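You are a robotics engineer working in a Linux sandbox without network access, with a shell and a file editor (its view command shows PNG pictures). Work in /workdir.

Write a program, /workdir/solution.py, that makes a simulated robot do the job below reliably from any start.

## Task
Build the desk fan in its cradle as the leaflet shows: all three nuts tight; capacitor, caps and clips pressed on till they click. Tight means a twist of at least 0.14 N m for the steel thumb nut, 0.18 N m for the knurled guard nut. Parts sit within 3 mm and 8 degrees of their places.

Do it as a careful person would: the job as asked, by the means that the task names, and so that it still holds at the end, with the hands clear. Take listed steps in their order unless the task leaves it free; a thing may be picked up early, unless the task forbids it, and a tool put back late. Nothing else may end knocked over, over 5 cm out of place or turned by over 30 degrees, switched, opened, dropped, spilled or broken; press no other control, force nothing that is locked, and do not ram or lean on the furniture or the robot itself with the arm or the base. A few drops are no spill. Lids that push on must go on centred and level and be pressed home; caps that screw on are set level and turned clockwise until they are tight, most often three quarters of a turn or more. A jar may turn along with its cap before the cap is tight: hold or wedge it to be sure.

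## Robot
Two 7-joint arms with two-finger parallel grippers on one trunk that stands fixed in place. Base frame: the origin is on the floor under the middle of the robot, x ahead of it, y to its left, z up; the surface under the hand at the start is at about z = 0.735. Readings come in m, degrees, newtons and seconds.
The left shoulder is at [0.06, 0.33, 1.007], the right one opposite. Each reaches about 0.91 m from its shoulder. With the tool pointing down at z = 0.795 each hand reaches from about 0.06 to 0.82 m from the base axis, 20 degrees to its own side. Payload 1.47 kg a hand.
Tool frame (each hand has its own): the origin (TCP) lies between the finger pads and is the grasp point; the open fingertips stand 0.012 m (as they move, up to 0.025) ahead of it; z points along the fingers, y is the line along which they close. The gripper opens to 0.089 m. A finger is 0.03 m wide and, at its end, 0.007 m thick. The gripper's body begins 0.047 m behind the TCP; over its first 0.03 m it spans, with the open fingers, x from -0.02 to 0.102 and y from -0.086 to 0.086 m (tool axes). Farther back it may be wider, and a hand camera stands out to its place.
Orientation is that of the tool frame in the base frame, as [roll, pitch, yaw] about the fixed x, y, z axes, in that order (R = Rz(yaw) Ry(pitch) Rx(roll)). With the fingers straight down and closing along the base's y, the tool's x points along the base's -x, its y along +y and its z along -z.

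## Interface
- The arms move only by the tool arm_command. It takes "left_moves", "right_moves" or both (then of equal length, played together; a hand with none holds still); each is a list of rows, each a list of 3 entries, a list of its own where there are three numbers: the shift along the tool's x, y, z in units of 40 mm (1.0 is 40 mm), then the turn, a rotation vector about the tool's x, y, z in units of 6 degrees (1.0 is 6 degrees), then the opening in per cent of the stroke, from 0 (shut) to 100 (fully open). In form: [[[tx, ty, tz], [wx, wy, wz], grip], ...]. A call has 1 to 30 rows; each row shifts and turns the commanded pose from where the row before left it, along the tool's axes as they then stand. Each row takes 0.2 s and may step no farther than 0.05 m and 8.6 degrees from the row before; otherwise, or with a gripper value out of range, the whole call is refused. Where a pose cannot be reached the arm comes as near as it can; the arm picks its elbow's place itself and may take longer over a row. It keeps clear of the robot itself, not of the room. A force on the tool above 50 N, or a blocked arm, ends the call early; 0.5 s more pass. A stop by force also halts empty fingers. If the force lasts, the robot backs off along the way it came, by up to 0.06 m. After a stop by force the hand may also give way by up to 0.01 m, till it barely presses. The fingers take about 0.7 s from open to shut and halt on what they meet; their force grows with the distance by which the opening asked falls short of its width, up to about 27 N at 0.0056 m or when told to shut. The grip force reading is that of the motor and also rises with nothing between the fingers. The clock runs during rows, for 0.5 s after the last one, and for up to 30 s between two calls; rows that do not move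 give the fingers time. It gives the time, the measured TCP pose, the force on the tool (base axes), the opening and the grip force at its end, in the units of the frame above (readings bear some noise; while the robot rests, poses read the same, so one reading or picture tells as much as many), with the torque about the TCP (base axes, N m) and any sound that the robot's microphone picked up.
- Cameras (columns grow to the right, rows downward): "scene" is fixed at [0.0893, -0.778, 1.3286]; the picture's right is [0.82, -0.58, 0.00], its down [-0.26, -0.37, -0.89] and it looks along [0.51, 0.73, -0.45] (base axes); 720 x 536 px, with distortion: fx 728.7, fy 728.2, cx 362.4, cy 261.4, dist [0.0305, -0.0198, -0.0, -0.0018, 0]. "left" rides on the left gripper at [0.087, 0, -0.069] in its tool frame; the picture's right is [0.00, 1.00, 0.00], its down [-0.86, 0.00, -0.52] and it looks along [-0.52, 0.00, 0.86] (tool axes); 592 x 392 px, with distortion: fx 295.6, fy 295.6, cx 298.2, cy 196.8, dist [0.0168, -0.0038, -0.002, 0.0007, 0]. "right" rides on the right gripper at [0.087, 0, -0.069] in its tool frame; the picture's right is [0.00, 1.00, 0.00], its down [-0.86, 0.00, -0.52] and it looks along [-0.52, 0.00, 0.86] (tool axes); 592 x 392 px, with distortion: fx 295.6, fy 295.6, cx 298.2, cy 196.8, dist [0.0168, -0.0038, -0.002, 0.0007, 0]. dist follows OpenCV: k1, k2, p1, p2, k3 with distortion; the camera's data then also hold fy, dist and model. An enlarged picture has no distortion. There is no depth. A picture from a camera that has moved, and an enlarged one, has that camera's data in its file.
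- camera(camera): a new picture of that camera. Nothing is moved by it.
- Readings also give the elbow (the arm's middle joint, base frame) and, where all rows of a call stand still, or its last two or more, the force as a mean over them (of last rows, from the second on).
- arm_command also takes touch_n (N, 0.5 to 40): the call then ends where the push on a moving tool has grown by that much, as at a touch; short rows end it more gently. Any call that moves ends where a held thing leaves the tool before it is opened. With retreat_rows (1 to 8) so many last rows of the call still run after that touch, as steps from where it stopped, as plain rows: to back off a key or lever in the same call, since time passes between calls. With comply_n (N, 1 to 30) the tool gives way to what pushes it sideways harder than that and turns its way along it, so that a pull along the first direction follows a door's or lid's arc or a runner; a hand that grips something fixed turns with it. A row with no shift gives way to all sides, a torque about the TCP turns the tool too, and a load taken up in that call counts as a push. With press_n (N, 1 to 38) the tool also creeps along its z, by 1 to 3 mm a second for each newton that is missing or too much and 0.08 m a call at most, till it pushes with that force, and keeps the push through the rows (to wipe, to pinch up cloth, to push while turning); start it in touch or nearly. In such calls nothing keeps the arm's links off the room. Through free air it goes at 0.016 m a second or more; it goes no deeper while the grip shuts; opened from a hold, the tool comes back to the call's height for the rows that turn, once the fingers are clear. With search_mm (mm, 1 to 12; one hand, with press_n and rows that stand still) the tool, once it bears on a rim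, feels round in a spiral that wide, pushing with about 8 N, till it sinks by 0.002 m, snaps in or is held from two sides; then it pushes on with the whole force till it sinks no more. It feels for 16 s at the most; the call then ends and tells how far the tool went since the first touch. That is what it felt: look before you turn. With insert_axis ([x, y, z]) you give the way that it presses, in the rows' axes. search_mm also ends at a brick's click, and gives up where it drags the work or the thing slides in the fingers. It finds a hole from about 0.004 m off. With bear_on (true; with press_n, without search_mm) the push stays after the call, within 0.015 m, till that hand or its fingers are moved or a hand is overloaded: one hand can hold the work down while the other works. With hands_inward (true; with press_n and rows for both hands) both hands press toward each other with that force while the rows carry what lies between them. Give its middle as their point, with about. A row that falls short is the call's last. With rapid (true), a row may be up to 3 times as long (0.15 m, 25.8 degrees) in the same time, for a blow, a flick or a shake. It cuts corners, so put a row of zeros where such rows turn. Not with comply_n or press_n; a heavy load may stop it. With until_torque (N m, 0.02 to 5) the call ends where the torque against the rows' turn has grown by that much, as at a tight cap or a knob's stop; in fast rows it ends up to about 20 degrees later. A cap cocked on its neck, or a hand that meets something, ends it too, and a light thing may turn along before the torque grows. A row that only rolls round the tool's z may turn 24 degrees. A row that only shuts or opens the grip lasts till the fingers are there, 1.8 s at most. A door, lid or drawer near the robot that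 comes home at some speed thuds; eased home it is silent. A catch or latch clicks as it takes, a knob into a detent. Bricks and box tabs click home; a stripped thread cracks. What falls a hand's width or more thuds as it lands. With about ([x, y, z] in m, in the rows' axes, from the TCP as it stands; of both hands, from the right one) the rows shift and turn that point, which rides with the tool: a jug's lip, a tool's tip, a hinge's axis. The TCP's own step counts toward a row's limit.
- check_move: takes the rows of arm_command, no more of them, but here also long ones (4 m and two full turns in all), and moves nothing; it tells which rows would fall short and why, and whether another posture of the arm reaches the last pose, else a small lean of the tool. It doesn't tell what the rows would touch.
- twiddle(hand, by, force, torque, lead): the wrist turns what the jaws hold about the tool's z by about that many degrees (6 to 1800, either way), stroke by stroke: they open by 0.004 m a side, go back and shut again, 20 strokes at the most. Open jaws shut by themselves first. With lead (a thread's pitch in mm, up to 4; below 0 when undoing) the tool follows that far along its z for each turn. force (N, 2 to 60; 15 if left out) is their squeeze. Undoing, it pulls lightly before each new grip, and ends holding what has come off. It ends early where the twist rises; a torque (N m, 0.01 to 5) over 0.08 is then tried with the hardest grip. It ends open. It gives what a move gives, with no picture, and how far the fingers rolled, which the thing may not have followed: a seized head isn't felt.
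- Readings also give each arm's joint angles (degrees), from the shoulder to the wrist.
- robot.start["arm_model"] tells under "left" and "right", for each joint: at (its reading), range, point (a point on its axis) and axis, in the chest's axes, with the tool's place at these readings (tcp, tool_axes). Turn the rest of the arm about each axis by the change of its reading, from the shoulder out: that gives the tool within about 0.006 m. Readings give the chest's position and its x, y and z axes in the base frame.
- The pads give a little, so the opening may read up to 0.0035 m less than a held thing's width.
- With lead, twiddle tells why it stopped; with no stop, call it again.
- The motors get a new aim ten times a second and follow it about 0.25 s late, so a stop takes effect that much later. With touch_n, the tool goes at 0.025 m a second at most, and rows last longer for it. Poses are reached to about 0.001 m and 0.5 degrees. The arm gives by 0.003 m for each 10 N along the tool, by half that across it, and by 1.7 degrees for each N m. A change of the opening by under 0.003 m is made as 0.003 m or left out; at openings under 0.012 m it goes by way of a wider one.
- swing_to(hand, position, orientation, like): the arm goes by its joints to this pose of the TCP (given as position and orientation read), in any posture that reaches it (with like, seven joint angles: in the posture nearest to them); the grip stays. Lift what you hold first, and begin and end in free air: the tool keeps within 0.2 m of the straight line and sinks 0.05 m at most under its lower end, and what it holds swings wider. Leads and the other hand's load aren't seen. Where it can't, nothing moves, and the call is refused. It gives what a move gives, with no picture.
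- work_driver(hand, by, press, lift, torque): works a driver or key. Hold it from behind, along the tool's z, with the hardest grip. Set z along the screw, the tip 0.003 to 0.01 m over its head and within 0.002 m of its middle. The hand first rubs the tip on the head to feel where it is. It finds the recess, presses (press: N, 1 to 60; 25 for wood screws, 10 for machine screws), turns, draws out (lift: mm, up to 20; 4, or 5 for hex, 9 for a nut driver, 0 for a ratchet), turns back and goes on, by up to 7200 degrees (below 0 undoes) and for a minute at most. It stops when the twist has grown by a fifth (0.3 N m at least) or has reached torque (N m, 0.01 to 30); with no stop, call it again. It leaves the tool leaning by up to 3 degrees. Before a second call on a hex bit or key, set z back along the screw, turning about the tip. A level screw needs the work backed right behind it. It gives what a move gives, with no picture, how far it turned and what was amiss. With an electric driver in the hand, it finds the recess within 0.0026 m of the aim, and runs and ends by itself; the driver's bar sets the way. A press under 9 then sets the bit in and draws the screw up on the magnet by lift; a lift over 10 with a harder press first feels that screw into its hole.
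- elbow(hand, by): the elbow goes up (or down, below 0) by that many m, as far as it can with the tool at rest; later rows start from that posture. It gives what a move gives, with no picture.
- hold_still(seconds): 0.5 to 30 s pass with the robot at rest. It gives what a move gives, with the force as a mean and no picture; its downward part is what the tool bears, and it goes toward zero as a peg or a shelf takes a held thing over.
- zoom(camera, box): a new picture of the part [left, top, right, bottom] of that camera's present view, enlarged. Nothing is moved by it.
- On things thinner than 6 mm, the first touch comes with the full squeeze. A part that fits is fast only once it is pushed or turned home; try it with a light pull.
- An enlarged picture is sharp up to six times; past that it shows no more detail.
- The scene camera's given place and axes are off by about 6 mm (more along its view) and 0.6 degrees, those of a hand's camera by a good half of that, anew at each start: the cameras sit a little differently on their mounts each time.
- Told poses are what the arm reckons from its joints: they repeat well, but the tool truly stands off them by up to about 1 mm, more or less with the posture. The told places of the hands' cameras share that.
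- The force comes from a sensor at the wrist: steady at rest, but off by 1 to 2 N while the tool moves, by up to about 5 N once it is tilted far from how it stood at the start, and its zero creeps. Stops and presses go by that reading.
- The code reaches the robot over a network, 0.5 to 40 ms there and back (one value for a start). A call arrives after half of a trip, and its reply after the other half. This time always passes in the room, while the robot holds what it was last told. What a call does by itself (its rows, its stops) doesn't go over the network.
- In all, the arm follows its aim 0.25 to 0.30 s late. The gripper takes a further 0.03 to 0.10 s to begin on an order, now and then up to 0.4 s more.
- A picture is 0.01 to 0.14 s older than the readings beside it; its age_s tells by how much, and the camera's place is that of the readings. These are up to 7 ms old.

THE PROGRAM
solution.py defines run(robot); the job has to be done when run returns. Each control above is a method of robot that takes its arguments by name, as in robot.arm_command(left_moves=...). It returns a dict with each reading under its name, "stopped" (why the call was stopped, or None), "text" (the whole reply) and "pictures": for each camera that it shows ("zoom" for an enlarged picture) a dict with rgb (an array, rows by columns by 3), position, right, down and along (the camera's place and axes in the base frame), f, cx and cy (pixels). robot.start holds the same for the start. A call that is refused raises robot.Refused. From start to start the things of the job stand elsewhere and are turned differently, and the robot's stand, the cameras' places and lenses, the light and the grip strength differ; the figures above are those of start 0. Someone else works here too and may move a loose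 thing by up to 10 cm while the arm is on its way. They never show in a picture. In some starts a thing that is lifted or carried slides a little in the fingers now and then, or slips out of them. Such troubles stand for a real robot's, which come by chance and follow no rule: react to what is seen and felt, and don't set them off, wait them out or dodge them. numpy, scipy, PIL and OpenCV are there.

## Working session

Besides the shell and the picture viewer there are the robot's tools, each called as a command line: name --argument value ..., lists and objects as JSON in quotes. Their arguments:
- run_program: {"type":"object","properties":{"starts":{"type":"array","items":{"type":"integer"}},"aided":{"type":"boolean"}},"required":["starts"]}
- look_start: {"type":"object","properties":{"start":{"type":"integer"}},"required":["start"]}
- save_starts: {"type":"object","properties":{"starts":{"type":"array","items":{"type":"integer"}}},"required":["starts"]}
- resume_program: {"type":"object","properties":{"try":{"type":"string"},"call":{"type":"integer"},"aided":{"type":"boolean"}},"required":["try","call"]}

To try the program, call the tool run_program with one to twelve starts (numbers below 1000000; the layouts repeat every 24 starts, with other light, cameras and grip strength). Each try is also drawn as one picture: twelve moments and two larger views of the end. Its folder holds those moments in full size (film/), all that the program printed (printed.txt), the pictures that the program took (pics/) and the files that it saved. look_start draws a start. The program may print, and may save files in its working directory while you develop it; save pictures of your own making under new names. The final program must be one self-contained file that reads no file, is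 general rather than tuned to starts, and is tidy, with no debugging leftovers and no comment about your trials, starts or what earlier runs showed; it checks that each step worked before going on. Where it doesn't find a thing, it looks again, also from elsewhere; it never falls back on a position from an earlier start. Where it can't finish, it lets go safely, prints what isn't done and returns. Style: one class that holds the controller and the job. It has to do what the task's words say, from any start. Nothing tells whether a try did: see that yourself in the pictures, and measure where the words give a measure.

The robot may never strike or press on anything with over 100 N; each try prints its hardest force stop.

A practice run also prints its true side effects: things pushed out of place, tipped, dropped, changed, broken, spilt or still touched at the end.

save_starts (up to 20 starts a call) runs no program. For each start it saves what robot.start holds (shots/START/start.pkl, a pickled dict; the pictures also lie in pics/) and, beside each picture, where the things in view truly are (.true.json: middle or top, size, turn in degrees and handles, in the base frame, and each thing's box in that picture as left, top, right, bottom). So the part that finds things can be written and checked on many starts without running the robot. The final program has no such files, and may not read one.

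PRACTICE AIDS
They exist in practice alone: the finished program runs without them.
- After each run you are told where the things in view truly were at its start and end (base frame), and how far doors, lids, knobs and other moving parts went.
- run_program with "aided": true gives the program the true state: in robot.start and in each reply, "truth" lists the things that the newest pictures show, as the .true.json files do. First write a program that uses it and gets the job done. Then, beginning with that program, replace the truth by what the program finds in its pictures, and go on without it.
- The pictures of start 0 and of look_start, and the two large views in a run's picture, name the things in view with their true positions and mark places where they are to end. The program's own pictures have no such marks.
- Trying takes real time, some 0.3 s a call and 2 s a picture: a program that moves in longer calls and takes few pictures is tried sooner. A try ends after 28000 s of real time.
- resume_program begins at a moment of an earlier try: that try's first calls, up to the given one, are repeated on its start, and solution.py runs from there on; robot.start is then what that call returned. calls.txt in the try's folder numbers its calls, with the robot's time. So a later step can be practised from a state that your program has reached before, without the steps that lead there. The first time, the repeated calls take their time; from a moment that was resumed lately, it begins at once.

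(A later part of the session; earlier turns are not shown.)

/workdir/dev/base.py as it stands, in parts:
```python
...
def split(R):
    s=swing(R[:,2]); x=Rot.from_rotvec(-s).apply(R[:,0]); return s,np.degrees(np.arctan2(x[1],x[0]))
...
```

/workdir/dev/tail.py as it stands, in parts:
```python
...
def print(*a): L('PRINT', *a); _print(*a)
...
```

View /tmp/m.png

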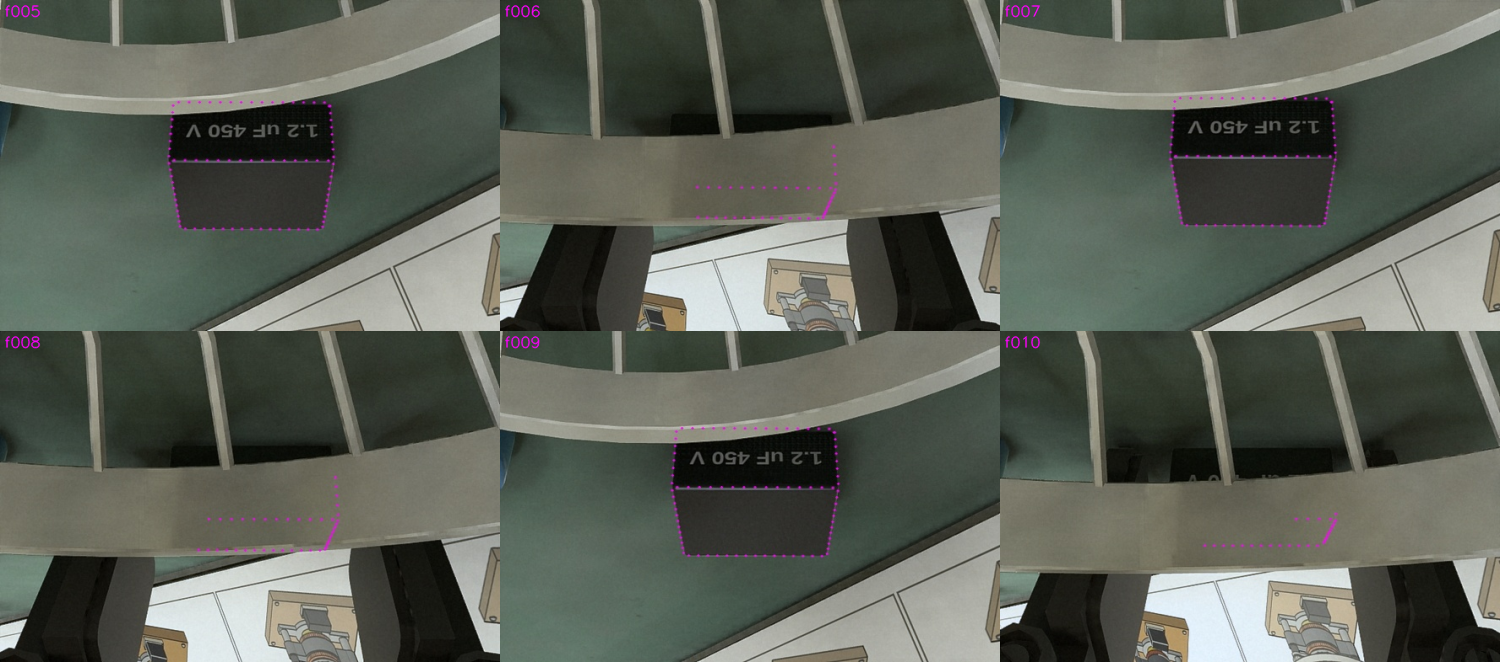

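```bash
cd /workdir && sed -n 503,510p runs/031_start57/log.txt | cut -c1-200; sed -n 526,570p runs/031_start57/log.txt | cut -c1-200 | grep -v "arm_c l \(1[0-9]\|2[0-9]\)  t.*88.8"; for r in 61 62 63 66; do awk '/STEP 12/{f=1} f&&/insert/{getline; print; getline; print; exit}' runs/031_start$r/log.txt | cut -c1-200; done
```

```text
    #470 arm_c l 4 {'touch_n': 10} t 886.50 [442.5 320.5 779.3] F [0.5, -0.2, -0.1] T -0.01 az 0 j3 -8 w 46.00 0.00  
    #471 arm_c l 4 {'touch_n': 6} t 887.90 [442.9 320.1 761.7] F [0.6, -0.4, 0.1] T 0.00 az 0 j3 -8 w 46.00 0.10  
  fit93 take guard nut sup 0.47 col 1.00 d [-0.1 -0.1  0.3] [-0.  0.  0.] at [276.9 148.3   0.5] slant 0.00
    #473 arm_c l 1  t 889.20 [442.8 320.  761.6] F [0.4, -0.3, 0.3] T 0.00 az 0 j3 -8 w 35.70 27.80  
    #474 arm_c l 4  t 890.50 [443.  320.1 781.6] F [0.7, -0.3, -0.2] T -0.01 az 0 j3 -8 w 35.70 28.30  
  fit94 weigh_up guard nut sup 0.43 col 0.59 d [ 0.1  0.2 -0.1] [-0.1 -0.4 -0. ] at [276.9 148.1  20.6] slant 0.40
    #476 arm_c l 20  t 895.30 [590.6  42.1 922.7] F [0.5, -0.1, -0.3] T -0.02 az -30 j3 6 w 35.70 27.40  
    #477 arm_c l 1 {'touch_n': 10} t 896.10 [590.2  42.  917.1] F [0.6, -0.1, 0.2] T 0.00 az -30 j3 6 w 35.70 28.20  
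    #497 arm_c l 2  t 942.40 [633.9  87.9 966.5] F [0.7, 0.2, -0.5] T -0.02 az 46 j3 -18 w 88.80 0.20  
    #498 swing l 0  t 943.50 [633.4  87.5 967.8] F [0.9, 0.3, -0.2] T -0.01 az 46 j3 -1 w 88.80 0.00  
  hunt1 guard nut 5 21s 0.57 [ -1.   0. 111.] s0; 0.26 [ -7. -68. 129.] s32; 0.24 [-40. -58. 129.] s31
    #501 arm_c l 5  t 964.70 [558.1  96.3 983.6] F [0.5, -0.1, -0.1] T -0.01 az 121 j3 -11 w 88.80 0.10  
    #509 arm_c l 1  t 976.50 [ 576.   -18.  1023.8] F [-0.3, -0.5, 0.1] T 0.00 az -104 j3 19 w 88.80 0.00  
    #510 swing l 0  t 977.60 [ 576.   -17.8 1023.5] F [0.2, -0.2, 0.0] T 0.02 az -104 j3 1 w 88.80 0.10  
  hunt2 guard nut 5 5s 0.53 [ -1.   0. 111.] s1; 0.23 [ 34.   3. 101.] s91; 0.15 [32. 14. 34.] s90
  RETRIEVE guard nut (array([ -1.,   0., 111.]), 1, 0.53) TRUE {}
 take guard nut [589.8  41.6 846.3] ('left', 1.4, 0, 0, 2.0, 'open', 46, 'az', -30, -30)
    #513 arm_c l 25  t 992.10 [590.4  42.6 922. ] F [0.4, -0.2, 0.1] T 0.00 az -30 j3 -8 w 65.90 0.00  
  fit97 take guard nut sup 0.42 col 1.00 d [-0.1  0.1  0.1] [ 0.  0. -0.] at [ -0.8   0.2 105.9] slant 0.79
    #515 arm_c l 4 {'touch_n': 10} t 994.20 [590.5  43.3 885.8] F [0.3, -0.1, -0.1] T 0.01 az -30 j3 -7 w 46.00 0.10  
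    #516 arm_c l 4 {'touch_n': 6} t 995.60 [590.4  42.4 867. ] F [0.6, 0.2, -0.1] T 0.01 az -30 j3 -7 w 46.00 0.00  
  fit98 take guard nut sup 0.43 col 0.25 d [0.3 0.1 0.1] [ 0.  0. -0.] at [ -0.8  -0.  106.1] slant 0.79
    #518 arm_c l 1  t 996.90 [590.4  42.5 867.3] F [0.5, 0.2, 0.1] T 0.00 az -30 j3 -7 w 35.30 28.60  
  insert 0s height 106.06
    #519 arm_c l 10  t 999.80 [591.   42.2 861.9] F [0.4, -0.2, -0.2] T 0.00 az -90 j3 4 w 41.20 0.10  
    #520 arm_c l 5  t 1002.00 [590.1  42.6 862.5] F [-1.0, -1.8, 0.0] T 0.03 az -25 j3 -8 w 34.90 27.40  
    #521 arm_c l 6 {'until_torque': 0.11} t 1004.60 [590.5  42.4 861.8] F [1.4, -0.9, -0.2] T 0.00 az -155 j3 16 w 34.90 26.70  
    #522 arm_c l 8  t 1008.40 [589.7  42.5 864.1] F [-1.0, 0.4, 3.6] T 0.00 az -25 j3 -7 w 35.90 27.70  
    #523 arm_c l 6 {'until_torque': 0.11} t 1010.10 [590.9  42.7 863.5] F [2.4, -0.3, 2.1] T 0.02 az -155 j3 15 w 35.90 28.10  
    #524 arm_c l 8  t 1013.00 [589.9  42.7 862.4] F [0.5, -0.3, -0.1] T 0.04 az -25 j3 -8 w 35.70 27.80  
    #525 arm_c l 6 {'until_torque': 0.11} t 1014.80 [590.9  42.8 861.8] F [3.2, -0.5, -0.3] T 0.03 az -155 j3 15 w 35.70 27.80  
    #526 arm_c l 8  t 1017.80 [590.1  42.5 862.8] F [1.4, -2.0, 0.0] T 0.00 az -25 j3 -6 w 34.90 28.00  
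    #527 arm_c l 6 {'until_torque': 0.11} t 1019.90 [590.6  42.4 862. ] F [0.5, -0.3, 0.1] T 0.01 az -155 j3 16 w 34.90 28.30  
    #528 arm_c l 8  t 1022.90 [590.3  42.5 862.8] F [1.0, -1.2, 0.5] T 0.03 az -25 j3 -8 w 35.90 28.10  
    #529 arm_c l 6 {'until_torque': 0.11} t 1024.60 [590.5  42.5 862.1] F [0.2, 0.1, -0.2] T 0.03 az -155 j3 15 w 35.90 28.20  
    #530 arm_c l 8  t 1027.60 [590.   42.6 862.2] F [-0.8, -1.7, 0.2] T 0.03 az -25 j3 -6 w 35.70 28.10  
    #531 arm_c l 6 {'until_torque': 0.11} t 1030.10 [590.7  42.5 861.5] F [1.2, -0.9, -2.2] T -0.02 az -155 j3 16 w 35.70 27.90  
    #532 arm_c l 8  t 1033.20 [590.5  42.3 863.7] F [1.8, -0.6, -0.1] T 0.03 az -25 j3 -7 w 35.30 27.80  
    #533 arm_c l 6 {'until_torque': 0.11} t 1035.00 [590.4  42.5 862.8] F [0.8, -0.5, -0.3] T 0.03 az -155 j3 15 w 35.30 28.30  
    #534 arm_c l 8  t 1038.70 [590.1  42.6 864.1] F [-1.4, 1.1, 3.3] T 0.04 az -25 j3 -6 w 35.90 28.50  
    #535 arm_c l 6 {'until_torque': 0.11} t 1040.70 [590.7  42.9 863.4] F [0.6, 1.3, 0.2] T -0.05 az -146 j3 14 w 35.30 27.90 stopped in row 6 (left hand): the torque grew by the amount asked 
    #536 arm_c l 8  t 1043.60 [590.8  42.  863.9] F [-0.1, 0.2, 0.8] T 0.05 az -25 j3 -5 w 35.70 27.90  
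    #537 arm_c l 26 {'until_torque': 0.252} t 1045.50 [590.5  42.2 863.9] F [0.5, 0.2, 0.2] T -0.23 az -42 j3 -2 w 34.90 28.00 stopped in row 5 (left hand): the torque grew by the amount asked 
    #538 arm_c l 4  t 1047.20 [590.9  42.5 864.3] F [1.3, -0.2, 0.1] T -0.01 az -90 j3 7 w 40.70 0.10  
    #539 arm_c l 5  t 1048.70 [590.6  42.1 914.1] F [0.5, 0.3, -0.2] T 0.00 az -90 j3 7 w 40.70 0.00  
  fit99 fit_part guard nut sup 0.36 col 1.00 d [-0.1 -0.3  1.1] [ 0.6 -0.4 -0. ] at [-0.3  0.1 99.6] slant 0.74
== checkpoint 13 call 540
    #516 arm_c l 10  t 971.90 [589.7 -57.5 863.5] F [0.2, 0.3, -0.1] T 0.00 az -90 j3 19 w 40.90 0.20  
    #517 arm_c l 5  t 974.00 [589.7 -57.5 863.3] F [-1.1, -1.0, 1.1] T 0.02 az -25 j3 8 w 35.30 27.70  
    #462 arm_c l 12  t 874.90 [589.9  -7.  863. ] F [-0.6, 0.4, 0.2] T -0.01 az -90 j3 19 w 40.30 0.10  
    #463 arm_c l 5  t 877.10 [590.   -7.1 862.9] F [0.3, -1.1, 0.3] T 0.02 az -25 j3 8 w 35.30 27.60  
    #535 arm_c l 12  t 1015.50 [639.8  92.5 863.8] F [0.0, -0.6, 0.8] T 0.04 az -90 j3 11 w 41.20 0.00  
    #536 arm_c l 5  t 1017.60 [639.6  92.5 863.4] F [0.2, -0.9, 0.8] T 0.06 az -25 j3 0 w 36.00 28.20  
    #550 arm_c r 10  t 1064.70 [590.3  -6.8 862.1] F [-0.4, -0.5, -0.5] T 0.01 az 90 j3 37 w 41.30 0.10  
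    #551 arm_c r 5  t 1066.80 [590.7  -7.1 862. ] F [-1.6, -2.3, 0.0] T 0.05 az 155 j3 48 w 35.20 27.30  
```

```bash
cd /workdir && dev/ex 031_start65 2>&1 | cut -c1-200 | head -90
```

```text
== 031_start65
 take stator [508.2 -109.5 752.9] (right, 1.4, 0, 0, 11.0
! stator is not where it was.
 hunt2 stator 5 30s 0.53 [-135 135 20] s0
 RETRIEVE stator (([-135., 135., 20]), 0, 0.53) TRUE {}
 SLID thrust collar True 0.55 [-0.5 -0.1 -3.2 0.4 -17.7 0.9] 2s
! thrust collar has turned too far in the fingers.
 insert 22s height 20.13
! capacitor did not click.
 SLID rear guard True 0.56 [-2.7 0.1 0.9 -0.5 -0.2 0.3] 1s
! rear guard has slipped out of the fingers.
 hunt6 rear guard 16 20s 0.11 [-7 -1 150] s18
 RETRIEVE rear guard (([-14., 13., 126]), 34, 0.31) TRUE {}
 insert 24s height 94.21
! rear guard is not seen on its seat.
 hunt8 rear guard 5 44s 0.55 [-1 0 122] s1
 RETRIEVE rear guard (([-1., 0., 122]), 1, 0.55) TRUE {}
 SLID propeller True 0.47 [-3.2 0.1 -1.1 -0.2 -11.9 -0.2] 3s
! propeller has turned too far in the fingers.
 take propeller [372.1 198.8 750.1] (left, 2.4, 0, 0, 12.8
! propeller is not between the fingers.
 hunt10 propeller 5 29s 0.57 [156 218 10] s0
 RETRIEVE propeller (([156., 218., 10]), 0, 0.57) TRUE {}
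 insert 27s height 155.74
PRINT The fan is built.
```

```bash
cd /workdir && grep -n -B18 -A36 "capacitor did not click" runs/031_start65/log.txt | cut -c1-210
```

```text
497-    #473 arm_c l 1  t 989.00 [541.  340.  772.5] F [0.1, 0.2, -0.2] T 0.03 az 0 j3 12 w 34.00 28.00  
498-    #474 arm_c l 4  t 990.30 [541.  340.2 792.9] F [-0.5, 0.2, -0.2] T 0.03 az 0 j3 13 w 34.00 27.60  
499-  fit87 weigh_up capacitor sup 0.34 col 1.00 d [-1.2  0.5 -0.9] [-0.   0.4  0. ] at [297.   53.8  21.1] slant 0.40
500-  SLID capacitor True 0.60 [-0.8  0.7 -0.2 -0.3 14.  -0.1] 2s
501-    #476 arm_c l 30  t 998.20 [528.1  80.4 878.7] F [-0.5, 0.5, -0.1] T 0.01 az -156 j3 42 w 34.00 27.40  
502-    #477 arm_c l 4  t 999.60 [526.6  43.5 868.5] F [-0.5, 0.2, -0.5] T 0.02 az 180 j3 40 w 34.00 27.60  
503-    #478 arm_c l 5 {'touch_n': 10} t 1002.60 [525.4  42.9 806.7] F [-0.3, 0.3, -0.1] T 0.01 az 180 j3 33 w 34.00 27.90  
504-  fit88 weigh_up capacitor sup 0.53 col 1.00 d [-0.   0.1 -0.1] [ 0.  -0.3 -0.1] at [-0.6 50.5 36.6] slant 0.59
505-  fit89 sight cradle sup 0.40 col 0.00 d [-0.5  0.1 -0.5] [-0. -0.  0.] at [ 0.1  0.5 -0.5] slant 0.00
506-    #481 arm_c l 1  t 1003.50 [525.4  42.8 803.8] F [-0.4, 0.4, -0.5] T 0.01 az 180 j3 33 w 34.00 27.50  
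507-    #482 arm_c l 4 {'touch_n': 5} t 1004.90 [525.3  42.8 796.7] F [-0.6, 0.5, -0.1] T 0.00 az 180 j3 32 w 34.00 28.20  
508-    #483 arm_c l 4 {'touch_n': 6} t 1006.40 [527.8  42.8 789.5] F [-0.7, 0.4, 1.5] T 0.02 az 180 j3 32 w 34.00 27.60 stopped in row 4 (left hand): TOUCH 
509-  insert 22s height 20.13
510-    #484 arm_c l 5 {'press_n': 10} t 1008.00 [526.9  43.  788.5] F [-2.6, 2.6, 10.9] T 0.07 az 180 j3 31 w 34.00 28.40  
511-    #485 arm_c l 5 {'press_n': 15} t 1009.50 [526.7  42.9 788.3] F [-4.2, 3.6, 14.4] T 0.14 az -180 j3 31 w 34.00 27.60  
512-    #486 arm_c l 5 {'press_n': 20} t 1011.10 [526.6  42.7 787.9] F [-7.7, 6.7, 19.3] T 0.06 az 180 j3 31 w 34.00 28.10  
513-    #487 arm_c l 5 {'press_n': 26} t 1012.60 [526.5  42.9 786.4] F [-9.8, 8.4, 24.0] T 0.10 az 180 j3 31 w 34.00 28.50  
514-    #488 arm_c l 5 {'press_n': 32} t 1014.20 [527.1  42.7 782.5] F [-10.9, 9.2, 31.4] T 0.11 az -180 j3 30 w 34.00 28.00  
515:PRINT Setback: the capacitor did not click.
516-    #489 arm_c l 5  t 1015.70 [526.7  42.5 815.4] F [-0.6, 0.4, -0.4] T 0.00 az 180 j3 34 w 34.00 27.80  
517-    #490 arm_c l 12  t 1018.70 [358.1  61.  789.1] F [-0.4, 0.4, -0.4] T 0.01 az -180 j3 38 w 34.00 27.90  
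518-    #491 arm_c l 1 {'touch_n': 10} t 1019.50 [358.2  60.7 783.6] F [-0.5, 0.4, -0.3] T 0.01 az 180 j3 38 w 34.00 28.20  
519-  fit90 weigh_up capacitor sup 0.33 col 1.00 d [0.2 0.  0.2] [ 0.   0.5 -0. ] at [ 17.4 218.4  13. ] slant 0.63
520-  SLID capacitor True 0.62 [ -3.8   0.1  -3.7   0.2 -16.5   0.2] 2s
521-    #493 arm_c l 6 {'touch_n': 3} t 1022.80 [364.4  60.4 768.2] F [-0.7, 0.1, 0.5] T 0.03 az 180 j3 43 w 34.00 27.70 stopped in row 6 (left hand): TOUCH 
522-    #494 arm_c l 1  t 1023.80 [364.4  60.4 768.1] F [-0.6, 0.1, 0.0] T 0.03 az 180 j3 43 w 44.00 0.10  
523-    #495 arm_c l 5  t 1025.30 [364.2  60.  822.4] F [-0.3, -0.2, -0.3] T 0.04 az 180 j3 53 w 44.00 0.10  
524-  fit91 set_down capacitor sup 0.60 col 0.92 d [-0.6 -0.2 -0.3] [-0.  -0.  -0.3] at [ 17.3 219.7  -0.2] slant 0.22
525- take capacitor [369.6  60.4 747.8] ('left', 2.8, 12, 0, 10.0, 'open', 44, 'az', 0, 180)
526-    #497 arm_c l 2  t 1026.50 [364.   61.  862.8] F [-0.4, 0.8, -0.3] T 0.01 az 180 j3 50 w 44.00 0.10  
527-    #498 swing l 0  t 1028.20 [364.4  59.6 863.8] F [-0.1, 0.1, -0.1] T 0.03 az -180 j3 2 w 44.00 0.10  
528-    #499 arm_c l 30  t 1035.10 [377.4  59.8 828.6] F [0.2, 0.0, -0.6] T 0.03 az 0 j3 0 w 64.00 0.10  
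529-    #500 arm_c l 1  t 1035.80 [377.1  60.1 827.4] F [-0.6, 0.3, 0.0] T 0.03 az 0 j3 0 w 64.00 0.00  
530-  fit92 take capacitor sup 0.59 col 0.92 d [-1.9 -0.4 -0.1] [-0.  -0.  -0.2] at [ 16.9 221.5  -0.3] slant 0.22
531-    #502 arm_c l 4 {'touch_n': 10} t 1037.90 [375.4  60.7 791.3] F [-0.1, 0.2, 0.1] T 0.03 az 0 j3 -3 w 44.00 0.00  
532-    #503 arm_c l 4 {'touch_n': 6} t 1039.30 [375.7  58.9 772.3] F [-0.3, 0.2, -0.2] T 0.04 az 0 j3 -2 w 44.00 0.00  
533-  fit93 take capacitor sup 0.64 col 1.00 d [-0.3  0.2  0. ] [ 0. -0.  0.] at [ 17.2 221.8  -0.3] slant 0.22
534-    #505 arm_c l 1  t 1040.50 [375.6  58.9 773. ] F [-0.4, 0.2, 0.1] T 0.03 az 0 j3 -2 w 34.00 28.30  
535-    #506 arm_c l 4  t 1041.80 [375.8  59.1 793. ] F [-0.6, 0.2, 0.1] T 0.03 az 0 j3 -3 w 34.00 27.50  
536-  fit94 weigh_up capacitor sup 0.24 col 1.00 d [-0.1  0.8 -0.1] [-0.  -0.1  0. ] at [ 16.3 218.2  19.3] slant 0.29
537-  SLID capacitor True 0.61 [-4.3  1.4 -0.  -0.7  0.9 -0.6] 2s
538-    #508 arm_c l 30  t 1049.40 [520.7  44.2 853.8] F [-0.3, 0.4, -0.7] T 0.02 az -169 j3 13 w 34.00 28.30  
539-    #509 arm_c l 2  t 1050.40 [531.2  42.2 870.2] F [-0.4, 0.1, -0.2] T 0.03 az 179 j3 15 w 34.00 27.30  
540-    #510 arm_c l 5 {'touch_n': 10} t 1053.30 [531.7  42.3 808.7] F [-0.4, 0.2, 0.0] T 0.03 az 179 j3 13 w 34.00 28.10  
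541-  fit95 weigh_up capacitor sup 0.54 col 1.00 d [-0.1  0.2 -0.2] [ 0.   0.6 -0. ] at [-1.5 49.4 36. ] slant 0.80
542-  fit96 sight cradle sup 0.43 col 0.00 d [-0.2  0.3 -0.2] [-0.  -0.   0.1] at [ 0.3  0.2 -0.2] slant 0.00
543-    #513 arm_c l 1  t 1054.20 [532.1  42.7 805.2] F [-0.5, 0.4, -0.2] T 0.02 az 179 j3 12 w 34.00 27.40  
544-    #514 arm_c l 4 {'touch_n': 5} t 1055.60 [531.3  42.7 798.6] F [-0.4, 0.3, 0.0] T 0.02 az 179 j3 11 w 34.00 27.90  
545-    #515 arm_c l 4 {'touch_n': 6} t 1057.10 [530.6  42.9 792.9] F [-0.2, 0.3, -0.3] T 0.02 az 179 j3 11 w 34.00 27.80 stopped in row 4 (left hand): TOUCH 
546-    #516 arm_c l 2 {'press_n': 8, 'search_mm': 3} t 1068.30 [533.7  42.9 788. ] F [-0.5, 0.6, 2.0] T 0.02 az -180 j3 11 w 34.00 27.70 stopped in row 2 (left hand): SANK {'the left tool went since the first 
547-  insert 39s height 16.36
548-    #517 arm_c l 5 {'press_n': 10} t 1069.90 [533.8  42.7 787.8] F [-4.9, 2.2, 9.7] T 0.05 az -180 j3 11 w 34.00 27.70  
549-    #518 arm_c l 5 {'press_n': 15} t 1071.40 [533.7  42.7 787.8] F [-7.4, 4.0, 15.2] T 0.04 az -180 j3 11 w 34.00 27.90  
550-    #519 arm_c l 5 {'press_n': 20} t 1073.00 [533.8  42.7 787.6] F [-9.6, 5.6, 20.1] T 0.05 az -180 j3 11 w 34.00 27.80  
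551-    #520 arm_c l 5 {'press_n': 26} t 1074.50 [533.7  43.  785.5] F [-11.6, 7.9, 24.8] T 0.07 az -180 j3 10 w 34.00 28.10  {'heard': 'snap'}
```

```bash
cd /workdir && python3 - <<'E'
import glob,re,collections
D=collections.defaultdict(list); S=collections.defaultdict(list)
for f in sorted(glob.glob('runs/02[6-9]_*/log.txt')+glob.glob('runs/03*/log.txt')):
    L=open(f).read().split('\n'); st=None
    for i,l in enumerate(L):
        m=re.match(r'STEP (\d+) (.*) clock',l)
        if m: st=m[2]
        m=re.match(r'\s+insert \d+s height (\S+)',l)
        if m: (S if 'search' in L[i-1] else D)[st].append(float(m[1]))
for k in D.keys()|S.keys(): print(k,'direct',sorted(round(x,1) for x in D[k])[:2],sorted(round(x,1) for x in D[k])[-6:],len(D[k]),'| search',sorted(round(x,1) for x in S[k]))
E
```

```text
end bell direct [71.5, 71.6] [72.2, 72.3, 72.3, 72.4, 73.0, 73.0] 28 | search [71.2, 71.7]
rear guard direct [93.0, 93.1] [94.5, 94.5, 94.6, 94.6, 94.6, 94.8] 30 | search []
badge cap direct [155.2, 155.4] [156.3, 156.3, 156.3, 156.5, 156.6, 156.6] 25 | search []
spinner cap direct [132.4, 132.4] [133.2, 133.2, 133.3, 133.3, 133.4, 133.4] 26 | search [132.6, 134.6]
front guard direct [125.1, 125.4] [126.1, 126.2, 126.2, 126.3, 126.3, 126.5] 26 | search [125.0, 125.1]
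stator direct [31.4, 31.4] [32.2, 32.2, 32.3, 32.4, 32.7, 32.8] 28 | search [31.0, 31.6, 31.9]
propeller direct [112.6, 112.6] [113.1, 113.2, 113.2, 113.3, 113.5, 114.0] 20 | search [112.3, 112.8, 113.0, 113.0, 113.0, 113.0, 113.1]
thrust collar direct [69.7, 69.8] [70.6, 70.6, 70.7, 71.0, 71.5, 71.5] 31 | search []
guard clip direct [126.6, 127.5] [130.7, 130.8, 130.8, 130.9, 130.9, 130.9] 44 | search [125.7, 126.3, 127.4, 130.2, 130.2, 130.2, 130.3, 130.4, 130.5, 130.6, 130.7, 130.7, 130.7, 130.7, 130.7, 130.7, 130.8, 131.1, 132.4]
guard nut direct [104.4, 104.8] [105.8, 106.0, 106.1, 106.9, 108.0, 108.2] 20 | search [104.2, 104.2, 104.4, 104.4, 104.4, 104.5, 104.6, 105.1, 105.1, 105.5]
spacer sleeve direct [59.6, 59.7] [60.0, 60.0, 60.0, 60.1, 60.1, 60.1] 14 | search [59.1, 59.4, 59.6, 59.6, 59.7, 59.7, 59.7, 59.8, 59.8, 59.9, 59.9, 59.9, 59.9, 59.9, 59.9, 59.9, 59.9, 59.9, 59.9, 60.0, 60.0, 60.0, 60.0, 60.0, 60.0, 60.0, 60.0, 60.0, 60.0, 60.0, 60.1, 60.1, 60.1, 60.1, 60.1, 60.1, 60.1, 60.2, 60.2, 60.2, 60.2, 60.3, 60.3, 60.4, 60.4, 60.5, 60.5]
bronze bush direct [20.9, 21.9] [20.9, 21.9] 2 | search [20.3, 20.4, 20.5, 20.7, 20.8, 20.9, 21.0, 21.0, 21.3, 21.3, 21.5, 21.6, 21.8, 21.8, 21.8, 21.9, 21.9, 22.3, 22.3, 22.3, 22.3, 22.4, 22.4, 22.4, 22.6, 22.9, 23.1, 23.2, 23.7]
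oil wick ring direct [20.6, 20.6] [20.8, 20.9, 20.9, 21.0, 21.3, 21.4] 10 | search [19.8, 19.8, 20.0, 20.2, 20.4, 20.5, 20.8, 20.8, 20.9, 20.9, 20.9, 21.0, 21.1, 21.1, 21.1, 21.2, 21.2, 21.4, 21.8, 22.2, 23.0]
rotor direct [18.7, 20.7] [22.3, 22.5, 22.6, 22.9, 22.9, 22.9] 26 | search [19.7, 19.7, 21.7, 22.9, 23.7]
capacitor direct [16.7, 16.7] [20.0, 20.1, 20.2, 20.2, 20.4, 20.5] 20 | search [15.6, 15.9, 15.9, 16.4, 16.4, 16.4, 16.6, 16.7, 16.7, 16.9]
thumb nut direct [81.1, 81.3] [82.2, 82.4, 82.4, 83.8, 84.4, 84.4] 23 | search [78.7, 78.9, 79.5, 79.5, 79.8, 80.3, 80.3, 80.3, 80.3, 80.5, 80.5, 80.5, 80.5, 80.5, 80.6, 80.6, 80.7, 80.7, 80.8, 80.9, 80.9, 81.0, 81.1, 81.1, 81.1, 81.2, 81.2, 81.2, 81.3, 81.3, 81.3, 81.4, 81.4, 81.6, 82.2]
```

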